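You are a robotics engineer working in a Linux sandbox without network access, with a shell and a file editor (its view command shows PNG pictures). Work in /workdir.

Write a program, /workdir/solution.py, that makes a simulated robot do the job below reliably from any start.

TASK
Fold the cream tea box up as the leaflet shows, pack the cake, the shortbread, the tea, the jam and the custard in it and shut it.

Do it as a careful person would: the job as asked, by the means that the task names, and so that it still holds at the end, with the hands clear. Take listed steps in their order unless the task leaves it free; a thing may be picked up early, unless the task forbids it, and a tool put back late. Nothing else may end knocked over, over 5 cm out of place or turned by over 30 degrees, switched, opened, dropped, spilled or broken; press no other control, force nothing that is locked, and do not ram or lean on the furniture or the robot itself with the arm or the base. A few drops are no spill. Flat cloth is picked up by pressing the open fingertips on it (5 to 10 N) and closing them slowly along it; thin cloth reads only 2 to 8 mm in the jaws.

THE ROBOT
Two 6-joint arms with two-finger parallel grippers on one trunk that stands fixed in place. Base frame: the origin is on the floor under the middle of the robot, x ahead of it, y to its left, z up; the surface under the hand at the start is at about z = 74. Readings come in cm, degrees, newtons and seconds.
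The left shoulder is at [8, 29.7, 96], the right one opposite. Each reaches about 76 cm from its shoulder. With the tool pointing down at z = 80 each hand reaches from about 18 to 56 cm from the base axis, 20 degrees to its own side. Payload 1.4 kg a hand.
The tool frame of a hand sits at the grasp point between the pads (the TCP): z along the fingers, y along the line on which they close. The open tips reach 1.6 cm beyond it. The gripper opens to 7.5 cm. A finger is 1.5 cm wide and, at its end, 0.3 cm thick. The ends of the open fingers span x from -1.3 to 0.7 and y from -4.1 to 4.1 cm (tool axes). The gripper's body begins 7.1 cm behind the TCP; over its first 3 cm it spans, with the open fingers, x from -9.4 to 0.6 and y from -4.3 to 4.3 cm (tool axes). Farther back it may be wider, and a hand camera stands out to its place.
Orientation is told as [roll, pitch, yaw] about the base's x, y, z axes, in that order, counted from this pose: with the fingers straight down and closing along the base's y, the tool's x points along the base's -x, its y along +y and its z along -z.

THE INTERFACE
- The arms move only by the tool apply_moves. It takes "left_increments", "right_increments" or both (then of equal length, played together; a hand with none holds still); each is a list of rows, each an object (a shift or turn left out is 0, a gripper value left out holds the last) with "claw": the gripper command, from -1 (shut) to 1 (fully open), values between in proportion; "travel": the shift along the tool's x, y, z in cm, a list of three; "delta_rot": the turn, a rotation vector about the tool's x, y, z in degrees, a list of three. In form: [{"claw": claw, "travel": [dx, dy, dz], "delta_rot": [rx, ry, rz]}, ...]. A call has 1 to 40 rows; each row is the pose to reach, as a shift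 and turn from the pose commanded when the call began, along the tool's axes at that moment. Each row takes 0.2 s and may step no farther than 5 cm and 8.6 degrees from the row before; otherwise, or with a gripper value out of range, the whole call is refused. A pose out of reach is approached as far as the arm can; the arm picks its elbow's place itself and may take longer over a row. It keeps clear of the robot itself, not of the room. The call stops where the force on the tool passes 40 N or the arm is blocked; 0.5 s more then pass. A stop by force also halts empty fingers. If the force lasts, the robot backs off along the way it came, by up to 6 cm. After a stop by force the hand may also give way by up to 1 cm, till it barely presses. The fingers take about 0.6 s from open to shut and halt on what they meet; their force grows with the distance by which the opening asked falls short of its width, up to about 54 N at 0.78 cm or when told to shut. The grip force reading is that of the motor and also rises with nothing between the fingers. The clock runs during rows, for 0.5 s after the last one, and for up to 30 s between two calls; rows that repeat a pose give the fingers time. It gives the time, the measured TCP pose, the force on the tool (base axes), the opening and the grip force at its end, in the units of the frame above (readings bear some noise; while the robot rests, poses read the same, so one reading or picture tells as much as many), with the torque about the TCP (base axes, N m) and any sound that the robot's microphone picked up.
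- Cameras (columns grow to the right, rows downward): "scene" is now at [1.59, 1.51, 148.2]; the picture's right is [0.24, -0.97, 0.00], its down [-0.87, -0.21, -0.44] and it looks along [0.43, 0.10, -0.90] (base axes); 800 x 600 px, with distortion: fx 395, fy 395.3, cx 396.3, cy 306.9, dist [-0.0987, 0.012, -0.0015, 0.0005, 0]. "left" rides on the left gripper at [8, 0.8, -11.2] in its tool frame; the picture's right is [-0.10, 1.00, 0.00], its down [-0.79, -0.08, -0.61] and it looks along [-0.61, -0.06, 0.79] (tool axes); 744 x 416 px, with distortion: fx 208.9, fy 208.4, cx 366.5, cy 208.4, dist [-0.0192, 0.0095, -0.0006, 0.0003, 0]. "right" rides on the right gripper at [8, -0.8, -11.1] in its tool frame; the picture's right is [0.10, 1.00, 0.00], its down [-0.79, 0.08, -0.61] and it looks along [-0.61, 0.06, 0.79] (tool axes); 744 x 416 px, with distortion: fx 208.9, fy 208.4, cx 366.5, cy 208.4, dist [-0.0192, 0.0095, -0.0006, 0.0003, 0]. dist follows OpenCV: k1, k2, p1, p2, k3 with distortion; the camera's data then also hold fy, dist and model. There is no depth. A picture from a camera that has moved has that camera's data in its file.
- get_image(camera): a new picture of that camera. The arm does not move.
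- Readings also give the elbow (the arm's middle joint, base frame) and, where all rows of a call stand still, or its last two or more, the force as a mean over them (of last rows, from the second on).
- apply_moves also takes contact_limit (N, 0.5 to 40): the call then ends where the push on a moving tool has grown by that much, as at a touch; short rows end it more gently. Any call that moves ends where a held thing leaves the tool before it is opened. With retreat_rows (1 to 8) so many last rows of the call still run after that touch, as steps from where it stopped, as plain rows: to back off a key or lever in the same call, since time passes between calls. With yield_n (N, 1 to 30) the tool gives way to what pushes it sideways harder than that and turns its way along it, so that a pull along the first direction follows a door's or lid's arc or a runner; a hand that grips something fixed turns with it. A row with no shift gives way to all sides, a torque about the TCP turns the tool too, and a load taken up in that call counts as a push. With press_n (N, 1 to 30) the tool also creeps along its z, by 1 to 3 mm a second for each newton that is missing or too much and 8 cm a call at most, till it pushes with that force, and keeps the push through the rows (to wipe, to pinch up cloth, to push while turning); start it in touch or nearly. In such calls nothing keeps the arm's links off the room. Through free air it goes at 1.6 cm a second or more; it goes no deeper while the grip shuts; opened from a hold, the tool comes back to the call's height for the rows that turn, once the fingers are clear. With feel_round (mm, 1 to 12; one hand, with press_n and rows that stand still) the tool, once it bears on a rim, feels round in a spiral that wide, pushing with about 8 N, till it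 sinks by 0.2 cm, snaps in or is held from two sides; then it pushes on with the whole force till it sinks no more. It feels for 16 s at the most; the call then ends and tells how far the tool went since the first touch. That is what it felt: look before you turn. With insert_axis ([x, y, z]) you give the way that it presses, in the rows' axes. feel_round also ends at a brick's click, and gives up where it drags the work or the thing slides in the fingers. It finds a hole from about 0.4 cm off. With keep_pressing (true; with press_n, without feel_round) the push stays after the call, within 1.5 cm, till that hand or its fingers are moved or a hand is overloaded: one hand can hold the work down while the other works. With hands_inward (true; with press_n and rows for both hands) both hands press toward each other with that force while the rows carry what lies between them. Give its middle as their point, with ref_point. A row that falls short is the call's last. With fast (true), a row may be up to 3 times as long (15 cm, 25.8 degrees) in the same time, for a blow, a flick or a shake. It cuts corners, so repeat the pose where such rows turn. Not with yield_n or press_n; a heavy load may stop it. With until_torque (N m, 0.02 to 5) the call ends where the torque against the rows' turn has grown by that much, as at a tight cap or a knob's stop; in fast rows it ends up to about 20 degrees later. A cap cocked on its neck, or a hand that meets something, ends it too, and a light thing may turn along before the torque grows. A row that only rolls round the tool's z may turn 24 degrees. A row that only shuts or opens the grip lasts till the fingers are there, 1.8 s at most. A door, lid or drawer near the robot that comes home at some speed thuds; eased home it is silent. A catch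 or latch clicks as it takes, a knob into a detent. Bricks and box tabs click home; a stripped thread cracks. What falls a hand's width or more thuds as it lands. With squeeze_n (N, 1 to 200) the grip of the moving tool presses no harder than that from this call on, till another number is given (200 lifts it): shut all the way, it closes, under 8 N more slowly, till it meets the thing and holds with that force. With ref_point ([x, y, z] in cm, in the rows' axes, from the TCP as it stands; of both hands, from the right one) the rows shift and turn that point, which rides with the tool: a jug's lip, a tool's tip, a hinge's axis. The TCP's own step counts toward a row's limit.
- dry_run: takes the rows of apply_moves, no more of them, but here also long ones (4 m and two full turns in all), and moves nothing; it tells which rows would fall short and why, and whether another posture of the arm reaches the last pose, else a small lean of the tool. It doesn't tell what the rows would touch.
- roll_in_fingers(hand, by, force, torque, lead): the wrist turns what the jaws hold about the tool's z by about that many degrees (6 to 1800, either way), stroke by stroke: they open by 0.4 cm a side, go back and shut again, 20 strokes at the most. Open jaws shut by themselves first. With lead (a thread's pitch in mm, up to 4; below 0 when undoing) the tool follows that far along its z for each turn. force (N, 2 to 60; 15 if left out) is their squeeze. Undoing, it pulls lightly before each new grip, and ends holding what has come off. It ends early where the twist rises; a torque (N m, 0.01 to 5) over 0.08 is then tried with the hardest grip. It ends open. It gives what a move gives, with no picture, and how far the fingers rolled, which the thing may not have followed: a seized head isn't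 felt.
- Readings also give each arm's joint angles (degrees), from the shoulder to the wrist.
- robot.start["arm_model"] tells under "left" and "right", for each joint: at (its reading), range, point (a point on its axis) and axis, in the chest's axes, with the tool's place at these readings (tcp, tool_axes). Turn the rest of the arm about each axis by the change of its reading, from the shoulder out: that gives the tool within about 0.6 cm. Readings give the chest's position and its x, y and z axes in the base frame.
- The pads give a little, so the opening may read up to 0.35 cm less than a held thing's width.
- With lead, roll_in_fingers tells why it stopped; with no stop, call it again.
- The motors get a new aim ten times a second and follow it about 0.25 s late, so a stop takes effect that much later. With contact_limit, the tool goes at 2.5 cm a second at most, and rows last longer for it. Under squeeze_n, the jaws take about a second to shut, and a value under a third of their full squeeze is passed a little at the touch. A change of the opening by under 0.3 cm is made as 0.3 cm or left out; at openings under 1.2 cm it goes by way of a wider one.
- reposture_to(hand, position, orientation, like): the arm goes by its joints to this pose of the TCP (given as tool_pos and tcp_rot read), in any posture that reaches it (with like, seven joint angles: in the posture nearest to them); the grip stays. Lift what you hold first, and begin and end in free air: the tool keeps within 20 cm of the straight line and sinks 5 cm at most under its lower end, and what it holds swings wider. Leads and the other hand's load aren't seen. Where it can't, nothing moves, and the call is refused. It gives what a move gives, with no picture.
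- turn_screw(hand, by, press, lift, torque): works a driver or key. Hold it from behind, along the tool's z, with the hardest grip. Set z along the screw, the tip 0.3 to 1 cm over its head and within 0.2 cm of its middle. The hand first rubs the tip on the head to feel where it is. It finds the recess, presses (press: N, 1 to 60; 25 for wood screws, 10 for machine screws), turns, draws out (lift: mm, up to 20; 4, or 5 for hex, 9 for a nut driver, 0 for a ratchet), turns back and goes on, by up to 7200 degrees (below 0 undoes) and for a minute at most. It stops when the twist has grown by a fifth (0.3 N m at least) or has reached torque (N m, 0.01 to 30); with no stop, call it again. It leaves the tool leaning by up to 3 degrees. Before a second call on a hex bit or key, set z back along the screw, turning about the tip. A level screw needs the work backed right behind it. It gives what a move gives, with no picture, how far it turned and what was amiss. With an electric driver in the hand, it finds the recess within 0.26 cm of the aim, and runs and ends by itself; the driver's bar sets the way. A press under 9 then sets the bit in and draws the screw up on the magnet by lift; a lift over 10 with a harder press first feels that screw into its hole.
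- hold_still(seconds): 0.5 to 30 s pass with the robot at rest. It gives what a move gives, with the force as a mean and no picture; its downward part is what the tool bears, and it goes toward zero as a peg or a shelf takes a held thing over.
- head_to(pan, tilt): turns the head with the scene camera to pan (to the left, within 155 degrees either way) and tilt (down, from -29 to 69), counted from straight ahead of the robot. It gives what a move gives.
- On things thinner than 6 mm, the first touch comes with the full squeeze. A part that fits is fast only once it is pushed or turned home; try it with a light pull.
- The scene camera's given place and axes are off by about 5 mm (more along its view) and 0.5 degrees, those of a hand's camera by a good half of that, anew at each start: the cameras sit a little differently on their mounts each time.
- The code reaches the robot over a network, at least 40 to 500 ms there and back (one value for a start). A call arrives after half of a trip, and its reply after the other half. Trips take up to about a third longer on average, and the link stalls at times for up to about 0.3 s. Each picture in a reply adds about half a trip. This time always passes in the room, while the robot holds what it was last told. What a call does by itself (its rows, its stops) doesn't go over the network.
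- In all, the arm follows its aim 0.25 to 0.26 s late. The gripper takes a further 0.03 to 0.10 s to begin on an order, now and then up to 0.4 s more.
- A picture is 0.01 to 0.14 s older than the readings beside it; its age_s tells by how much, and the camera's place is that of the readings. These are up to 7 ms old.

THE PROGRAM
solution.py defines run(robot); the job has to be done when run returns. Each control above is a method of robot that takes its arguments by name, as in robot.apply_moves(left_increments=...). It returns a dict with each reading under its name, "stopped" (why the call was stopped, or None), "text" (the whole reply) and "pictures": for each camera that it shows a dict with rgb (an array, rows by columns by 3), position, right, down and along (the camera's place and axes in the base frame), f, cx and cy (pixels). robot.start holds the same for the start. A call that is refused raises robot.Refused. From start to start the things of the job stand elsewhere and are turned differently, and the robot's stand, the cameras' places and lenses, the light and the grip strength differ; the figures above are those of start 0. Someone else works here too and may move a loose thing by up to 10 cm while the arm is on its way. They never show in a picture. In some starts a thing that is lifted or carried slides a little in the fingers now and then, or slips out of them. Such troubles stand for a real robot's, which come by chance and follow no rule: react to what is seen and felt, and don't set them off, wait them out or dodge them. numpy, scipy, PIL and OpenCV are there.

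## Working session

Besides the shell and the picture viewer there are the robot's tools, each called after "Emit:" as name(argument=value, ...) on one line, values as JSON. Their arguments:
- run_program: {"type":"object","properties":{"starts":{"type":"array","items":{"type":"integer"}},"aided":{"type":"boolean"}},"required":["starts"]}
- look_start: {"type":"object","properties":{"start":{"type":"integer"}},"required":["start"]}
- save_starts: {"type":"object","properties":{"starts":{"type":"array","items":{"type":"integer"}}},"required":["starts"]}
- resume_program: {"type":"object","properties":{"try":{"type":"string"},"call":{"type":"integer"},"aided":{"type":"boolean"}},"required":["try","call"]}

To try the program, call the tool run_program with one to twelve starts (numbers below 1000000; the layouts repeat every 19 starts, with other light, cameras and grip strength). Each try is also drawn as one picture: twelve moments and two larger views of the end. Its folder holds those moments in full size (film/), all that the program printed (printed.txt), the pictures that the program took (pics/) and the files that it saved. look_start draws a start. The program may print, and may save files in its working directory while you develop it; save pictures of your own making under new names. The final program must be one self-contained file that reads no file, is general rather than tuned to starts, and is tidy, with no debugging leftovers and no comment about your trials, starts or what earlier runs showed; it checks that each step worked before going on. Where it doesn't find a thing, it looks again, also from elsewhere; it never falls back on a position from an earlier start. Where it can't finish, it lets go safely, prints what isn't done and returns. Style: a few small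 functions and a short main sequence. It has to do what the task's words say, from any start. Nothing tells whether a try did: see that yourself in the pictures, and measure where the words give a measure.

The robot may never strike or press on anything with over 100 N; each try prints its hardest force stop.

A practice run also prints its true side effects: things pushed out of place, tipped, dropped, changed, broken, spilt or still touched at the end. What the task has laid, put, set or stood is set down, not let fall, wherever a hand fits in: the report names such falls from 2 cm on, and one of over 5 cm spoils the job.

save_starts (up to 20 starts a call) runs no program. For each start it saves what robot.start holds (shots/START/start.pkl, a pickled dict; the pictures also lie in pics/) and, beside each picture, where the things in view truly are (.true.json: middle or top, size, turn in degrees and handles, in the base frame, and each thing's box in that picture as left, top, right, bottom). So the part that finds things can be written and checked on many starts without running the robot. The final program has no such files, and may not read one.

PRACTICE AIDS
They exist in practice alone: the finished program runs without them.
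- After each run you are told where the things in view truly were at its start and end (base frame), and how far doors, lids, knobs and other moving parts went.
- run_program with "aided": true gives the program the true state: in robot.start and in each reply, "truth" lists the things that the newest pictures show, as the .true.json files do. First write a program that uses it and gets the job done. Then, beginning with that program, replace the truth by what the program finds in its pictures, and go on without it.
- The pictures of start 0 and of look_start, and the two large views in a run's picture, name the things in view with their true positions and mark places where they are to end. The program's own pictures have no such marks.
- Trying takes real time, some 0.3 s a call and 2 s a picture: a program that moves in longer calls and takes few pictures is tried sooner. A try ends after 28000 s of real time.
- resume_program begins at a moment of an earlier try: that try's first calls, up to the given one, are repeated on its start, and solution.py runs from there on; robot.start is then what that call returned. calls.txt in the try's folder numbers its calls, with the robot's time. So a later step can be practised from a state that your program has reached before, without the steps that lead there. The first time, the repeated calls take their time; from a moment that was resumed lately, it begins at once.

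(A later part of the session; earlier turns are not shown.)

```bash
cd /workdir; python3 s.py 72
```

```text
== 072_start0 end 78 t119 real 140 cpu 9 [34.6 -9.9 27
 #5 set the custard aside c31: 
      !! 32 pick+4 left hand out of reach: row 8 (row 8: the arm would meet the robot's body; short by 1.2 cm and 0.0 degrees)
     >> Stopped while trying to set the custard aside: out of reach
      !! 41 pick+4 left hand out of reach: row 8 (row 8: the arm would meet the robot's body; short by 1.6 cm and 0.0 degrees)
      !! 50 pick+4 left hand out of reach: row 8 (row 8: the arm would meet the robot's body; short by 0.5 cm and 0.0 degrees)
      !! 59 pick+4 left hand out of reach: row 8 (row 8: the arm would meet the robot's body; short by 0.8 cm and 0.0 degrees)
      !! 68 pick+4 left hand out of reach: row 8 (row 8: the arm would meet the robot's body; short by 1.7 cm and 1.0 degrees)
     >> Gave up: could not set the custard aside. Not done: get ready, fold tray, crease lid, pack, shut
== 072_start1 end 235 t382 real 438 cpu 18 [35.8 -11.8
 #5 set the tea aside c25: 
      !! 26 pick+4 left hand out of reach: row 14 (row 14: the arm would meet the robot's body; short by 0.6 cm and 0.0 degrees)
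     >> Stopped while trying to set the tea aside: out of reach
      !! 33 pick+4 left hand out of reach: row 14 (row 14: the arm would meet the robot's body; short by 0.4 cm and 0.0 degrees)
 #6 slide the box into place c122: [35.9 -12. 1.] | [35.9 -12. 1.]
 #14 lift the front edge c175: top:3/0 | top:3/1 | top:4/2 | top:4/1 | top:4/2
     >> Gave up: could not lift the front edge. Not done: fold tray, crease lid, pack, shut
== 072_start2 end 847 t1672 real 2068 cpu 87 [35.8 0.9
 #6 slide the box into place c102: [37.1 -13.1 -1.] | [36.2 -11.4 0.] | [36.2 -11.4 0.]
 #14 lift the front edge c168: top:3/1 | top:4/1 | top:5/1 | top:6/7
 #16 fold the left side c217: LS:7?/7 LFE:0/1 LBE:0/-2 | LS:20?/17 LFE:0/1 LBE:0/-1 | LS:96?/99 LFE:-41/-44 LBE:-41/-41
 #18 fold the right side c273: RS:5/6 RFE:1/1 RBE:0?/-1 | RS:20/21 RFE:1/1 RBE:0?/-0 | RS:89/89 RFE:-14/-15 RBE:-14?/-15
 #24 lock the front wall c404: front:50/51 top:27/21 inner:9/14 | front:90/90 top:79/84 inner:100/56 | front:90/90 top:80/91 inner:99/90
      !! 445 release_front+6 stopped in row 2 (left hand): the force on the tool passed its limit at 40 N
     >> Stopped while trying to lock the front wall: stopped in row 2 (left hand): the force on the tool passed its limit at 40 N (the readings are from af
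 #27 slide the box into place c480: [38.6 -2.8 -1.] | [38.9 -1.5 -1.]
 #30 fold the right wing c546: RW:8/11 | RW:9/11 | RW:21/24 | RW:102/99
 #31 slide the box into place c619: [35.8 -0.1 2.] | [36.3 -1.2 0.]
 #32 fold the left wing c647: LW:3?/5 | LW:18?/16 | LW:98/101
 #43 shut the lid c807: back:88/87 lid:90/90 RBE:89/97
     >> The box is folded, packed and shut.
== 072_start3 end 734 t1355 real 1816 cpu 84 [36.4 -0.
 #6 slide the box into place c107: [36.7 -12.3 2.] | [36.7 -12.3 2.]
 #14 lift the front edge c159: top:3/1 | top:4/2 | top:5/3 | top:6/3 | top:6/4
 #24 lock the front wall c378: front:50/50 top:29/20 inner:2/13 | front:90/89 top:81/83 inner:99/55 | front:90/89 top:81/83 inner:98/56 | front:90/90 top:82/90 inner:97/90
      !! 414 release_front+6 stopped in row 2 (left hand): the force on the tool passed its limit at 40 N
     >> Stopped while trying to lock the front wall: stopped in row 2 (left hand): the force on the tool passed its limit at 40 N (the readings are from af
 #30 fold the right wing c528: RW:0/1 | RW:6/7 | RW:22/24 | RW:98/95
 #32 fold the left wing c611: LW:4?/7 | LW:18?/17 | LW:54?/57 | LW:57?/60 | LW:58?/61 | LW:60?/63 | LW:60?/63 | LW:61?/64
     >> Gave up: could not fold the left wing. Not done: crease lid, pack, shut
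== 072_start4 end 222 t391 real 477 cpu 13 [34.6 -11.7
 #6 slide the box into place c64: [34.9 -11.7 -8.] | [35. -11.7 -8.] | [35. -11.7 -8.] | [35. -11.7 -7.] | [35. -11.7 -7.] | [35.1 -11.7 -7.] | [35.1 -11.7 -7.] | [34.6 -11.7 -7.]
     >> Gave up: could not slide the box into place. Not done: get ready, fold tray, crease lid, pack, shut
== 072_start5 end 743 t1347 real 1741 cpu 125 [35.9 1.
 #6 slide the box into place c86: [37.9 -11. -9.] | [36.6 -10.2 -2.] | [36.5 -10.2 -2.]
 #16 fold the left side c177: LS:0?/-0 LFE:0?/0 LBE:0/-1 | LS:9?/8 LFE:0/0 LBE:0/-2 | LS:20?/16 LFE:0/0 LBE:0/-1 | LS:95?/98 LFE:-37/-31 LBE:-37/-35
      !! 184 pry+11 stopped in row 5 (right hand): the force on the tool passed its limit at 40 N
     >> Stopped while trying to fold the left side: stopped in row 5 (right hand): the force on the tool passed its limit at 40 N (the readings are from af
 #24 lock the front wall c360: front:50/51 top:31/17 inner:2/9 | front:52/51 top:56/62 inner:51/44 | front:90/90 top:80/91 inner:99/90
     >> Stopped while rolling the front wall over: the two walls are not together between the fingers
 #27 slide the box into place c452: [38.5 -1.7 0.] | [38.7 -0.3 1.]
 #43 shut the lid c708: back:88/87 lid:90/91 RBE:90?/98
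     >> The box is folded, packed and shut.
== 072_start7 end 193 t359 real 438 cpu 16 [38. -10.7 
 #6 slide the box into place c83: [38.1 -10.8 0.] | [38.1 -10.8 0.]
 #14 lift the front edge c133: top:3/2 | top:4/2 | top:4/2 | top:4/2 | top:5/3
     >> Gave up: could not lift the front edge. Not done: fold tray, crease lid, pack, shut
== 072_start10 end 750 t1361 real 1662 cpu 76 [37. 1.4 
 #6 slide the box into place c131: [37.8 -12.1 1.] | [37.8 -12.1 1.]
 #14 lift the front edge c185: top:4/2 | top:5/4
 #16 fold the left side c214: LS:0?/-0 LFE:0?/0 LBE:0/-1 | LS:24?/21 LFE:0/1 LBE:0/-1 | LS:91?/94 LFE:-23/-30 LBE:-24/-24
      !! 222 pry+11 stopped in row 5 (right hand): the force on the tool passed its limit at 40 N
     >> Stopped while trying to fold the left side: stopped in row 5 (right hand): the force on the tool passed its limit at 40 N (the readings are from af
 #24 lock the front wall c390: front:50/52 top:30/19 inner:3/12 | front:90/89 top:80/84 inner:99/56 | front:90/90 top:81/90 inner:98/90
 #43 shut the lid c704: back:87/87 lid:90/90 RBE:90/97 | back:88/87 lid:95/95 RBE:90/97
     >> The box is folded, packed and shut.
```

```bash
cd /workdir; ls; wc -l src/*.py; ls runs 2>/dev/null | tail -20
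```

```text
an1.py
an2.py
an3.py
an4.py
an5.py
an6.py
build.py
col.py
dv.py
ex
fake.py
flat.py
geo0.py
kin.py
lib0.py
lib1.py
lib2.py
lib3.py
m.py
ov.py
pics
pr.sh
runs
s.py
sheet.py
shots
solution.py
src
src_old7
start0
t1.py
t10.py
t11.py
t12.py
t13.py
t14.py
t15.py
t16.py
t17.py
t2.py
t3.py
t4.py
t5.py
t6.py
t7.py
t8.py
t9.py
tips0.py
track.log
truth
v
  214 src/a_geo.py
  494 src/b_see.py
  238 src/c_move.py
  330 src/d_prep.py
   28 src/dbg.py
  135 src/dev.py
  329 src/e_fold.py
   86 src/f_pack.py
   16 src/g_main.py
 1870 total
066_start10
066_start4
066_start5
066_start9
067_start10
067_start4
067_start5
067_start9
068_start9
069_start9
070_start9
071_start9
072_start0
072_start1
072_start10
072_start2
072_start3
072_start4
072_start5
072_start7
```

```bash
cd /workdir; cat src/c_move.py
```

```text
# ---------------------------------------------------------------- motion

class Way(NamedTuple):
    """A waypoint: the tool's point `on` is to be at `point`, and to push with `force` there."""
    point: np.ndarray
    axes: np.ndarray
    opening: float = 0
    on: np.ndarray = TIP
    force: np.ndarray = np.zeros(3)

    def tcp(self):
        return self.point - self.axes @ self.on

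    def shifted(self, shift):
        return self._replace(point=self.point + shift)

    def pressing(self, newtons):
        return self._replace(force=-newtons * Z_AXIS)


class Hand:
    """Turns waypoints into rows, allowing for the joints' errors, friction and softness."""
    STIFFNESS = np.array([8000, 8000, 8000, 1800, 1600, 1600])
    FRICTION = np.radians([0.28, 1.05, 0.75, 0.7, 0.65, 0.62])

    def __init__(self, belief, side):
        self.belief, self.side, self.chain = belief, side, belief.chains[side]
        self.opening, self.sag, self.trim = OPEN, np.zeros(6), np.zeros(6)
        self.restart()

    def restart(self):
        """Plans on from the measured pose."""
        self.lose_track()
        self.aim = self.command = self.belief.joints[self.side]
        self.drag, self.torque = np.zeros(6), np.zeros(6)
        self.commit()

    def commit(self):
        """Notes that all that was planned has been played."""
        self.played = self.aim, self.command, self.drag, self.torque, self.opening

    def out_of_reach(self, way):
        """Drops what was planned and not played, and returns the exception that says why."""
        self.aim, self.command, self.drag, self.torque, self.opening = self.played
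        return Stopped(f'the {self.side} hand cannot reach {way.point.round()}')

    def lose_track(self):
        """The robot counts the next rows from about the measured pose."""
        self.sent, self.lost = (self.reading('tool_pos'), tool_axes(self.reading('tcp_rot')), self.opening), True

    def bridge(self, row):
        """Rows from the pose last sent to another row."""
        (pos, rot, _), (end, axes, opening) = self.sent, row
        swing = rotvec_of(rot.T @ axes)
        count = int(max(np.linalg.norm(end - pos) / 2, np.linalg.norm(swing) / 0.1)) + 1
        return [(pos + k * (end - pos), rot @ turn(swing * k), opening) for k in np.arange(1, count + 1) / count]

    def reading(self, name):
        return np.array(self.belief.readings[f'{self.side}_{name}'])

    def where(self, on=TIP):
        tcp, tool = self.belief.arm(self.side)[:2]
        return tcp + tool @ on

    def outward(self, point):
        return unit((point - self.chain.points[0]) * [1, 1, 0])

    def aimed(self):
        """The waypoint at which the hand is meant to be now."""
        tcp, tool = self.chain.forward(self.aim + self.belief.joint_error(self.side))[:2]
        return Way(tcp + tool @ TIP, tool, self.opening)

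    def solve(self, way, near=None):
        """The joint readings for a waypoint, or None where it is out of reach."""
        error = self.belief.joint_error(self.side)
        seed = self.chain.guess(way.tcp(), way.axes) if near is None else near + error
        q, miss = self.chain.inverse(way.tcp(), way.axes, seed, error)
        return q - error if miss < 0.3 else None

    def leaned(self, way):
        """A waypoint with the fingers leaning away from the shoulder by as much as the arm's reach demands."""
        out = self.outward(way.point)
        for lean in np.arange(0, 56, 2):
            leaning = way._replace(axes=spin(np.cross(DOWN, out), lean) @ way.axes)
            if self.solve(leaning.shifted(1.5 * out)) is not None:
                return leaning
        raise self.out_of_reach(way)

    def step(self, q, torque, opening, pace):
        """Rows that take the arm to the joint readings q, loaded with a torque."""
        self.drag = np.clip(self.drag + (q - self.aim) / 0.003, -1, 1)
        command = q + self.sag + self.trim + self.drag * self.FRICTION + torque / self.STIFFNESS
        command = np.clip(command, self.chain.low, self.chain.high)
        for count in itertools.count(1):
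            shares = np.linspace(0, 1, count + 1)
            poses = [self.chain.forward(self.command + k * (command - self.command))[:2] for k in shares]
            if all(np.linalg.norm(b[0] - a[0]) < pace and np.trace(a[1].T @ b[1]) > 1 + 2 * np.cos(0.14)
                   for a, b in zip(poses, poses[1:])):
                break
        rows = [(*pose, self.opening + k * (opening - self.opening)) for pose, k in zip(poses[1:], shares[1:])]
        self.aim, self.command, self.torque, self.opening = q, command, torque, opening
        return rows

    def rows(self, ways, pace=2.5):
        """Rows along straight lines through waypoints, each of about `pace` cm at the most."""
        rows = []
        for way in map(self.leaned, ways):
            now, torque = self.aimed(), self.torque
            start, swing = now.tcp() + now.axes @ way.on, rotvec_of(now.axes.T @ way.axes)
            count = int(max(np.linalg.norm(way.point - start) / pace, np.linalg.norm(swing) / 0.1,
                            abs(way.opening - now.opening) / 1.5)) + 1
            for k in np.arange(1, count + 1) / count:
                between = way._replace(point=start + k * (way.point - start), axes=now.axes @ turn(swing * k))
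                q = self.solve(between, self.aim)
                if q is None:
                    raise self.out_of_reach(way)
                joints, axes = self.chain.forward(q + self.belief.joint_error(self.side))[2:]
                load = (np.cross(between.point - joints, way.force) * axes).sum(1)
                rows += self.step(q, torque + k * (load - torque), now.opening + k * (way.opening - now.opening), 4.5)
        return rows

    def raised(self, way, height):
        """A waypoint lifted to a height over the table, and drawn in as far as the reach demands."""
        high = way.pressing(0).shifted(Z_AXIS * max(0, TABLE + height - way.point[2]))
        for pull in range(20):
            if self.solve(high.shifted((1.5 - pull) * self.outward(way.point))) is not None:
                return high.shifted(-pull * self.outward(way.point))
        raise self.out_of_reach(way)

    def travel(self, way, height):
        """Rows that rise to a height, swing across and come down to a waypoint."""
        self.trim, way = np.zeros(6), self.leaned(way)
        rows = self.rows([self.raised(self.aimed(), height)], 3.5)
        return rows + self.step(self.solve(self.raised(way, height)), np.zeros(6), way.opening, 4.5) + self.rows([way])

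    def correct(self):
        """Lets the next rows take out what the hand is off its aim."""
        joints = self.belief.joints[self.side]
        error = self.aim - joints
        self.trim = np.clip(self.trim + error * np.where(error * self.drag > 0, 0.9, 0.4), -0.03, 0.03)
        self.aim = joints

    def increments(self, rows):
        pos, rot, _ = self.sent
        return [{'claw': float(np.clip(2 * opening / OPEN - 1, -1, 1)), 'travel': (rot.T @ (p - pos)).tolist(),
                 'delta_rot': np.degrees(rotvec_of(rot.T @ r)).tolist()} for p, r, opening in rows]


class Rig:
    """The robot with both hands and all that is known of the scene."""

    def __init__(self, robot):
        self.robot, self.belief = robot, Belief(robot.start)
        self.left, self.right = self.hands = Hand(self.belief, 'left'), Hand(self.belief, 'right')
        self.clicks, self.treats = 0, {}

    def note(self, reply):
        self.belief.note(reply)
        self.clicks += sum(heard.count('click') for heard in re.findall('heard: .*', reply['text']))
        return reply

    def play(self, plans, **options):
        """Plays each hand's rows together, and goes on where the robot stops because something left a pinch."""
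        while any(plans.values()):
            length = min(40, max(map(len, plans.values())))
            part = {hand: (rows + (rows or [hand.sent])[-1:] * length)[:length] for hand, rows in plans.items()}
            reply = self.note(self.robot.apply_moves(
                **{hand.side + '_increments': hand.increments(rows) for hand, rows in part.items()}, **options))
            slip = re.search(r'row (\d+).*left the tool', reply['text'])
            if 'out of reach' in reply['text'] or reply['stopped'] and not slip:
                for hand in self.hands:
                    hand.restart()
                raise Stopped(reply['stopped'] or 'out of reach')
            done = int(slip[1]) if slip else length
            for hand, rows in part.items():
                hand.sent, plans[hand] = rows[done - 1], plans[hand][done:]
            for hand in self.hands if slip else ():
                row = hand.sent
                hand.lose_track()
                plans[hand] = hand.bridge(row) + plans.get(hand, [])
        for hand in plans:
            hand.commit()

    def move(self, hand, ways, pace=2.5, rest=0, **options):
        rows = hand.rows(ways, pace)
        self.play({hand: rows + rows[-1:] * rest}, **options)

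    def resync(self, hand):
        """Gives a hand in free air a pose outright, so that its rows count from a pose that is known."""
        position, orientation = hand.reading('tool_pos') + 0.5 * Z_AXIS, hand.reading('tcp_rot')
        self.note(self.robot.reposture_to(hand=hand.side, position=position.tolist(), orientation=orientation.tolist()))
        hand.restart()
        hand.sent, hand.lost = (position, tool_axes(orientation), hand.opening), False
        hand.command = hand.chain.inverse(*hand.sent[:2], hand.command, 0)[0]
        hand.commit()

    def rise(self, hand, height):
        self.move(hand, [hand.aimed(), hand.raised(hand.aimed(), height)])

    def go(self, hand, way, height=9):
        """Travels through free air, and learns there how far the joints sag."""
        if hand.lost:
            self.rise(hand, height)
            self.resync(hand)
        self.play({hand: hand.travel(way, height)})
        hand.sag += 0.25 * np.clip(hand.aim - self.belief.joints[hand.side], -0.02, 0.02)

    def settle(self, hand, way, within=0.25):
        """Brings the hand to a waypoint nearby, correcting until it is there."""
        for _ in range(4):
            if np.linalg.norm(way.point - hand.where(way.on)) < within:
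                break
            hand.correct()
            self.move(hand, [way], 1)

    def reach(self, hand, way, height=9):
        self.go(hand, way, height)
        self.settle(hand, way)

    def trace(self, hand, ways, each=2, pace=1.5, **options):
        """Follows waypoints closely, correcting after every few."""
        for first in range(0, len(ways), each):
            hand.correct()
            self.move(hand, ways[first:first + each], pace, **options)

    def wait(self, seconds):
        for left in np.arange(seconds, 0.4, -30):
            self.note(self.robot.hold_still(seconds=float(min(left, 30))))

    def picture(self, name):
        return self.belief.view(name, self.robot.get_image(camera=name)['pictures'][name])

    def spot(self, x, y, z=0):
        """A point given in the box's frame."""
        origin, axes = self.belief.box()
        return origin + axes @ [x, y, z]
```

```bash
cd /workdir; cat src/d_prep.py
```

```text
# ---------------------------------------------------------------- looking and getting ready

PARK = {'left': Way(np.array([25, 45, 98]), frame(DOWN, -X_AXIS)),
        'right': Way(np.array([22, -48, 98]), frame(DOWN, -X_AXIS))}
FINGERS_GIVE = 0.45
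CLOSE_IN, FARTHER_OUT = 36.5, 39
FOLDING_Y, PACKING_Y = -11, -1


def park(rig, *hands):
    for hand in hands:
        rig.go(hand, PARK[hand.side]._replace(opening=hand.opening), 18)


def leaning(hand, point, camera=None, opening=0):
    """A waypoint with the fingers as nearly upright as the arm's reach allows, and the camera toward a given side."""
    return hand.leaned(Way(point, frame(DOWN, -hand.outward(point) if camera is None else camera), opening))


def let_go(rig):
    """Opens any pinch and lifts both hands off the work. A hand that is held up tries again after the other."""
    hands = list(rig.hands)
    for hand in itertools.islice(hands, 5):
        try:
            hand.opening = float(hand.reading('opening'))
            way = hand.aimed()._replace(opening=min(hand.opening + 1.5, OPEN))
            rig.move(hand, [way, hand.raised(way, 12)], 1.5, squeeze_n=200)
        except (Stopped, rig.robot.Refused) as why:
            print(f'The {hand.side} hand was held up on its way out: {why}')
            hand.restart()
            hands.append(hand)


def attempt(rig, task, act):
    """What an action returns. If it is stopped, the hands let go."""
    try:
        return act()
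    except Stopped as why:
        print(f'Stopped while trying to {task}: {why}')
        let_go(rig)


def persist(rig, task, act, check, tries=5):
    """Acts until a check finds the task done."""
    for _ in range(tries):
        attempt(rig, task, act)
        if attempt(rig, task, check):
            return
    raise GiveUp(f'could not {task}')


def find_box(rig, names=(), guesses=()):
    """Seeks the box all over the table with the head camera, turning the head if need be."""
    belief = rig.belief
    park(rig, *rig.hands)
    for pan, tilt in ((3, 62), (-15, 62), (3, 50), (20, 62)):
        rig.note(rig.robot.head_to(pan=pan, tilt=tilt))
        camera = rig.picture('scene')
        pose, match = find_blank(camera, belief.x[Belief.ANGLES])
        if match > 0.3:
            belief.relocate(pose)
            if belief.bears_out([camera], names, guesses):
                return
    raise GiveUp('could not find the box')


def look(rig, hand, names=(), guesses=()):
    """Measures the box anew with the head's and a hand's camera. The named creases may have moved far."""
    belief = rig.belief
    belief.loosen(Belief.POSE, [0.5, 0.5, 0.025])
    belief.loosen(Belief.ANGLES, np.where(np.abs(belief.x[Belief.ANGLES]) > 0.1, 0.025, 0.01) * belief.loose)
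    if not belief.bears_out([rig.picture('scene'), rig.picture(hand.side)], names, guesses):
        find_box(rig, names, guesses)


def calibrate(rig, hand, views):
    """Learns an arm's errors from pictures of the flat blank. A view is an offset from the box and a heading."""
    def take(offset, heading):
        point = rig.spot(0, 0) + offset
        rig.go(hand, leaning(hand, point, spin(Z_AXIS, heading) @ -hand.outward(point), OPEN), offset[2])
        camera = rig.picture(hand.side)
        rig.belief.fit([camera])
        rig.belief.fit_fingertips(camera)

    for view in views:
        attempt(rig, 'look at the blank', lambda: take(view[:3], view[3]))


def press(rig, hand, way, newtons, height=9):
    """Sets the fingertips on the card and leaves them pressing."""
    rig.reach(hand, way.shifted(1.2 * Z_AXIS), height)
    rig.move(hand, [way] + [way.pressing(newtons * k) for k in (0.25, 0.5, 0.75, 1)], 1, 2)


def rolled(rig, point, roll):
    """A waypoint for shut fingers, with the hand rolled about the box's X by so many degrees."""
    x = rig.belief.box()[1][:, 0]
    return Way(point, spin(x, roll) @ frame(DOWN, -x))


def hold(rig, hand, x, y, roll, newtons=20):
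    """Pins the card to the table, unless the hand is doing that there already."""
    point = rig.spot(x, y, CARD)
    if not hand.torque.any() or np.linalg.norm((hand.where() - point)[:2]) > 1:
        other, side = (rig.right, -1) if hand is rig.left else (rig.left, 1)
        if side * (other.where() - point) @ rig.belief.box()[1][:, 1] < 19:
            rig.go(other, leaning(other, rig.spot(0, y + 24 * side, 12), -X_AXIS, other.opening), 12)
        press(rig, hand, rolled(rig, point, roll), newtons)


def feel(rig, hand, x, y):
    """Learns how high the fingertips truly are by touching the flat blank."""
    press(rig, hand, leaning(hand, rig.spot(x, y, CARD)), 10, 5)
    rig.belief.fit_touch(hand.side, TABLE + CARD - 0.12)
    rig.rise(hand, 5)


def drag_box(rig, goal, lead):
    """Slides the card to a place with both hands, the left one at Y = lead, and squares it up on the way."""
    def tips():
        return np.array([complex(*hand.where()[:2]) for hand in rig.hands])

    for hand, y, roll in zip(rig.hands, (lead, lead - 21), (-20, 20)):
        hold(rig, hand, np.clip(35 - rig.spot(0, y)[0], -5, 5), y, roll, 11)
    centre, yaw, goal = complex(*rig.belief.x[:2]), rig.belief.x[2], complex(*goal)
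    grips = (tips() - centre) * np.exp(-1j * yaw)
    for _ in range(9):
        now, plans = centre + grips * np.exp(1j * yaw), {}
        distance = np.abs(goal + grips - now).max()
        if distance < 0.5:
            break
        share = min(1, 5 / distance)
        steps = centre + share * (goal - centre) + grips * np.exp(1j * yaw * (1 - share)) - now
        headings = steps / np.maximum(np.abs(steps), 0.5)
        for hand, step, heading, roll in zip(rig.hands, steps, headings, (-20, 20)):
            loaded = hand.aimed()._replace(force=np.array([5 * heading.real, 5 * heading.imag, -11]))
            way = rolled(rig, loaded.point + [step.real, step.imag, 0], roll)._replace(force=loaded.force)
            plans[hand] = hand.rows([loaded]) + hand.rows([way], abs(step) / 5.5 + 0.001)
        rig.play(plans)
        reached = tips() - FINGERS_GIVE * headings
        yaw = np.angle(np.diff(reached) / np.diff(grips))[0]
        centre = (reached - grips * np.exp(1j * yaw)).mean()
        rig.belief.x[Belief.POSE] = centre.real, centre.imag, yaw
    rig.belief.loosen(Belief.POSE, [0.7, 0.7, 0.04])
    rig.play({hand: hand.rows([hand.aimed()._replace(point=hand.where()).pressing(7)]) for hand in rig.hands})
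    for hand in rig.hands:
        rig.rise(hand, 9)


def slide_box(rig, goal, lead):
    """Brings the box to a place, square to the robot."""
    def there():
        return (np.abs(rig.belief.x[Belief.POSE] - [*goal, 0]) < [0.8, 1.5, 0.055]).all()

    def check():
        park(rig, rig.left)
        look(rig, rig.right)
        return there()

    if not there():
        persist(rig, 'slide the box into place', lambda: drag_box(rig, goal, lead), check, 8)


# ---------------------------------------------------------------- moving treats

GRASP_HEIGHT = 0.5
CLEAR_OF_BOX, UPRIGHT_REACH = 18.5, 46
HAND_POINTS = np.vstack([part + k * (np.roll(part, shift, 0) - part)
                         for part in hand_shape(OPEN) for shift in (1, 2, 4) for k in (0, 0.33, 0.67)])


def seek(rig, treat, camera=None):
    """Finds a treat with the head camera, else with the left hand's from above several places."""
    hand = rig.left
    if camera is None:
        park(rig, hand)
    pose = find_treat(camera or rig.picture('scene'), treat)
    for place in ((30, 28), (44, 28), (44, 12), (30, 12), (36, -2)):
        if pose is None:
            rig.go(hand, leaning(hand, np.r_[place, TABLE + 18], None, OPEN), 18)
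            pose = find_treat(rig.picture(hand.side), treat)
    if pose is None:
        raise GiveUp(f'could not find the {treat.name}')
    rig.treats[treat] = pose


def room_for(rig, way, treat):
    """How far the open hand at a waypoint stays from the table and from the other treats."""
    points = HAND_POINTS @ way.axes.T + way.tcp() - TABLE * Z_AXIS
    room = [points[HAND_POINTS[:, 2] < 0, 2].min() - 0.5]
    for other, pose in rig.treats.items():
        if other != treat:
            local = (points - [*pose[:2], 0]) @ turn(Z_AXIS * pose[2])
            room.append(np.linalg.norm(np.maximum(np.abs(local) - np.multiply(other.size, [0.5, 0.5, 1]), 0), axis=1).min())
    return min(room)


def nudge(rig, hand, treat):
    """Pushes a far treat's end, so that it turns lengthwise to the arm."""
    pose = rig.treats[treat]
    middle = np.r_[pose[:2], TABLE + 0.9]
    out = hand.outward(middle)
    along, across = (axis * np.sign(axis @ out) for axis in turn(Z_AXIS * pose[2]).T[:2])
    end = middle + along * (treat.size[0] / 2 - 1.2) - across * treat.size[1] / 2
    way = leaning(hand, end + 2.5 * across, np.cross(Z_AXIS, out))
    rig.reach(hand, way.shifted(3 * Z_AXIS - 4.5 * across))
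    rig.trace(hand, [way.shifted(-k * across) for k in (4.5, 3, 1.5, 0, 2)], 1)


def grasp(rig, hand, treat):
    """The most upright and least crowded waypoint at which the open fingers straddle a treat."""
    pose, choices = rig.treats[treat], []
    point = np.r_[pose[:2], TABLE + GRASP_HEIGHT]
    out = hand.outward(point)
    for heading in range(0, 360, 15 if treat.is_round() else 180):
        along, across = (turn(Z_AXIS * pose[2]) @ spin(Z_AXIS, heading)).T[:2]
        if along @ out > -0.35:
            for pitch, roll in itertools.product(np.radians(range(0, 52, 3)), np.radians(range(0, 21, 3))):
                fingers = DOWN + np.tan(pitch) * along + np.tan(roll) * across * np.sign(across @ out)
                way = Way(point + 0.8 * (pitch + 2 * roll) * Z_AXIS, frame(fingers, -along), OPEN)
                crowding = max(0, 1.5 - room_for(rig, way, treat))
                choices.append((pitch + 2.5 * roll + crowding - 0.1 * along @ out, way))
    for _, way in sorted(choices, key=lambda choice: choice[0]):
        if hand.solve(way.shifted(1.5 * out)) is not None:
            return way
    nudge(rig, hand, treat)
    raise Stopped(f'the {treat.name} had to be turned first')


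def holds(hand, treat):
    return abs(hand.reading('opening') - treat.size[1]) < 0.7


def pick(rig, hand, treat):
    """Looks at a treat from just above and closes on it. Returns the waypoint that it hangs from."""
    for _ in range(4):
        expected = rig.treats[treat]
        rig.reach(hand, grasp(rig, hand, treat).shifted(3.8 * Z_AXIS), 8)
        seen = find_treat(rig.picture(hand.side), treat)
        if seen is None:
            seek(rig, treat)
            continue
        rig.treats[treat] = seen
        if np.linalg.norm((seen - expected)[:2]) < 2.5:
            way = grasp(rig, hand, treat)
            rig.reach(hand, way.shifted(3.5 * Z_AXIS), 0)
            rig.trace(hand, [way.shifted(k * Z_AXIS) for k in (1.5, 0)], 1)
            hand.opening = 0
            rig.move(hand, [way._replace(opening=0)], rest=8, squeeze_n=3.5)
            along = unit(way.axes[:, 0] * [1, 1, 0])
            offset = along * (along @ (way.point - hand.where())) - (hand.where()[2] - TABLE) * Z_AXIS
            return way._replace(opening=0, on=TIP + way.axes.T @ offset)
    raise Stopped(f'the {treat.name} is not where it was seen')


def put(rig, hand, treat, way, height):
    """Carries a treat over at a height and sets it down. False if it got away before that."""
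    for step in (lambda: rig.rise(hand, height), lambda: rig.reach(hand, way.shifted((height - 1) * Z_AXIS), height),
                 lambda: rig.trace(hand, [way.shifted(k * Z_AXIS) for k in (2.5, 0.8, -0.1)], 1)):
        step()
        if not holds(hand, treat):
            return False
    hand.opening = float(hand.reading('opening'))
    way = way._replace(opening=hand.opening + 0.9)
    rig.move(hand, [way], rest=3)
    rig.move(hand, [way.shifted(3 * Z_AXIS), hand.raised(way, height)], 1.5, squeeze_n=200)
    return True


def table_room(camera):
    """For each cell of a 1 cm grid, how far it lies inside the table's edge."""
    wood = table_map(camera, likeness(camera, *WOOD_COLOUR), 1, 0) > 0.5
    wood = cv2.morphologyEx(wood.astype(np.uint8), cv2.MORPH_OPEN, np.ones((3, 3)))
    table = max(cv2.findContours(wood, cv2.RETR_EXTERNAL, cv2.CHAIN_APPROX_SIMPLE)[0], key=cv2.contourArea)
    return cv2.distanceTransform(cv2.fillConvexPoly(0 * wood, cv2.convexHull(table), 1), cv2.DIST_L2, 5)


def is_handy(rig, places, margin=0):
    """Whether treats at these places are clear of the work on the box, and in reach of the upright left hand."""
    reach = np.linalg.norm(places - rig.left.chain.points[0, :2], axis=-1)
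    return (places[..., 1] > CLEAR_OF_BOX + margin) & (reach < UPRIGHT_REACH - margin)


def set_aside(rig, treat, room):
    """Moves a treat to a handy place on the table, well apart from the others. A leaning hand needs a far one."""
    hand = rig.left
    way = pick(rig, hand, treat)
    places = table_grid(1, 0)
    places = places[(room > 4.5) & (places[..., 0] > 27) & is_handy(rig, places[..., :2], 1.5)]
    others = np.array([pose[:2] for other, pose in rig.treats.items() if other != treat])
    apart = np.linalg.norm(places[:, None, :2] - others, axis=2).min(1)
    merit = 20 * np.minimum(apart, 9) + places[:, 0] * np.sign(way.axes[2, 2] + 0.95) - np.abs(places[:, 1] - 30)
    for place in places[np.argsort(-merit)]:
        swing = frame(DOWN, -hand.outward(place)) @ frame(DOWN, way.axes[:, 0]).T
        goal = way._replace(point=place, axes=swing @ way.axes)
        if all(hand.solve(goal.shifted(k * Z_AXIS)) is not None for k in (0, 5)):
            return put(rig, hand, treat, goal, 4.5)
    put(rig, hand, treat, way._replace(point=np.r_[rig.treats[treat][:2], TABLE]), 4.5)


def clear_the_way(rig):
    """Finds the treats, and sets aside those that are in the way of the work or too far off to be packed."""
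    park(rig, rig.left)
    camera = rig.picture('scene')
    for treat in TREATS:
        seek(rig, treat, camera)
    room, shoulder = table_room(camera), rig.left.chain.points[0, :2]
    for treat in sorted(TREATS, key=lambda treat: np.linalg.norm(rig.treats[treat][:2] - shoulder)):
        if not is_handy(rig, rig.treats[treat][:2]):
            persist(rig, f'set the {treat.name} aside', lambda: set_aside(rig, treat, room),
                    lambda: seek(rig, treat) or is_handy(rig, rig.treats[treat][:2]))


def get_ready(rig):
    """Finds the blank, learns the arms' errors, makes room and slides the blank to where both hands reach it."""
    find_box(rig)
    calibrate(rig, rig.right, [(0, -6, 12, 0), (0, -10, 6, 60), (0, -12, 6, -60), (0, 0, 5, 0)])
    park(rig, rig.right)
    calibrate(rig, rig.left, [(0, 18, 12, 0), (-2, 16, 6, 60), (0, 14, 6, -50)])
    clear_the_way(rig)
    slide_box(rig, (CLOSE_IN, FOLDING_Y), 11)
    calibrate(rig, rig.right, [(6, -4, 4, 0), (-3, 4, 4, 70), (2, -14, 5, 70), (-3, -22, 5, -70)])
    for x, y in ((0, -20), (0, -3)):
        feel(rig, rig.right, x, y)
    park(rig, rig.right)
    calibrate(rig, rig.left, [(5, 12, 5, -70), (-4, 8, 5, 70), (-4, 4, 4, 0)])
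    feel(rig, rig.left, 0, 11)
    look(rig, rig.left)
```

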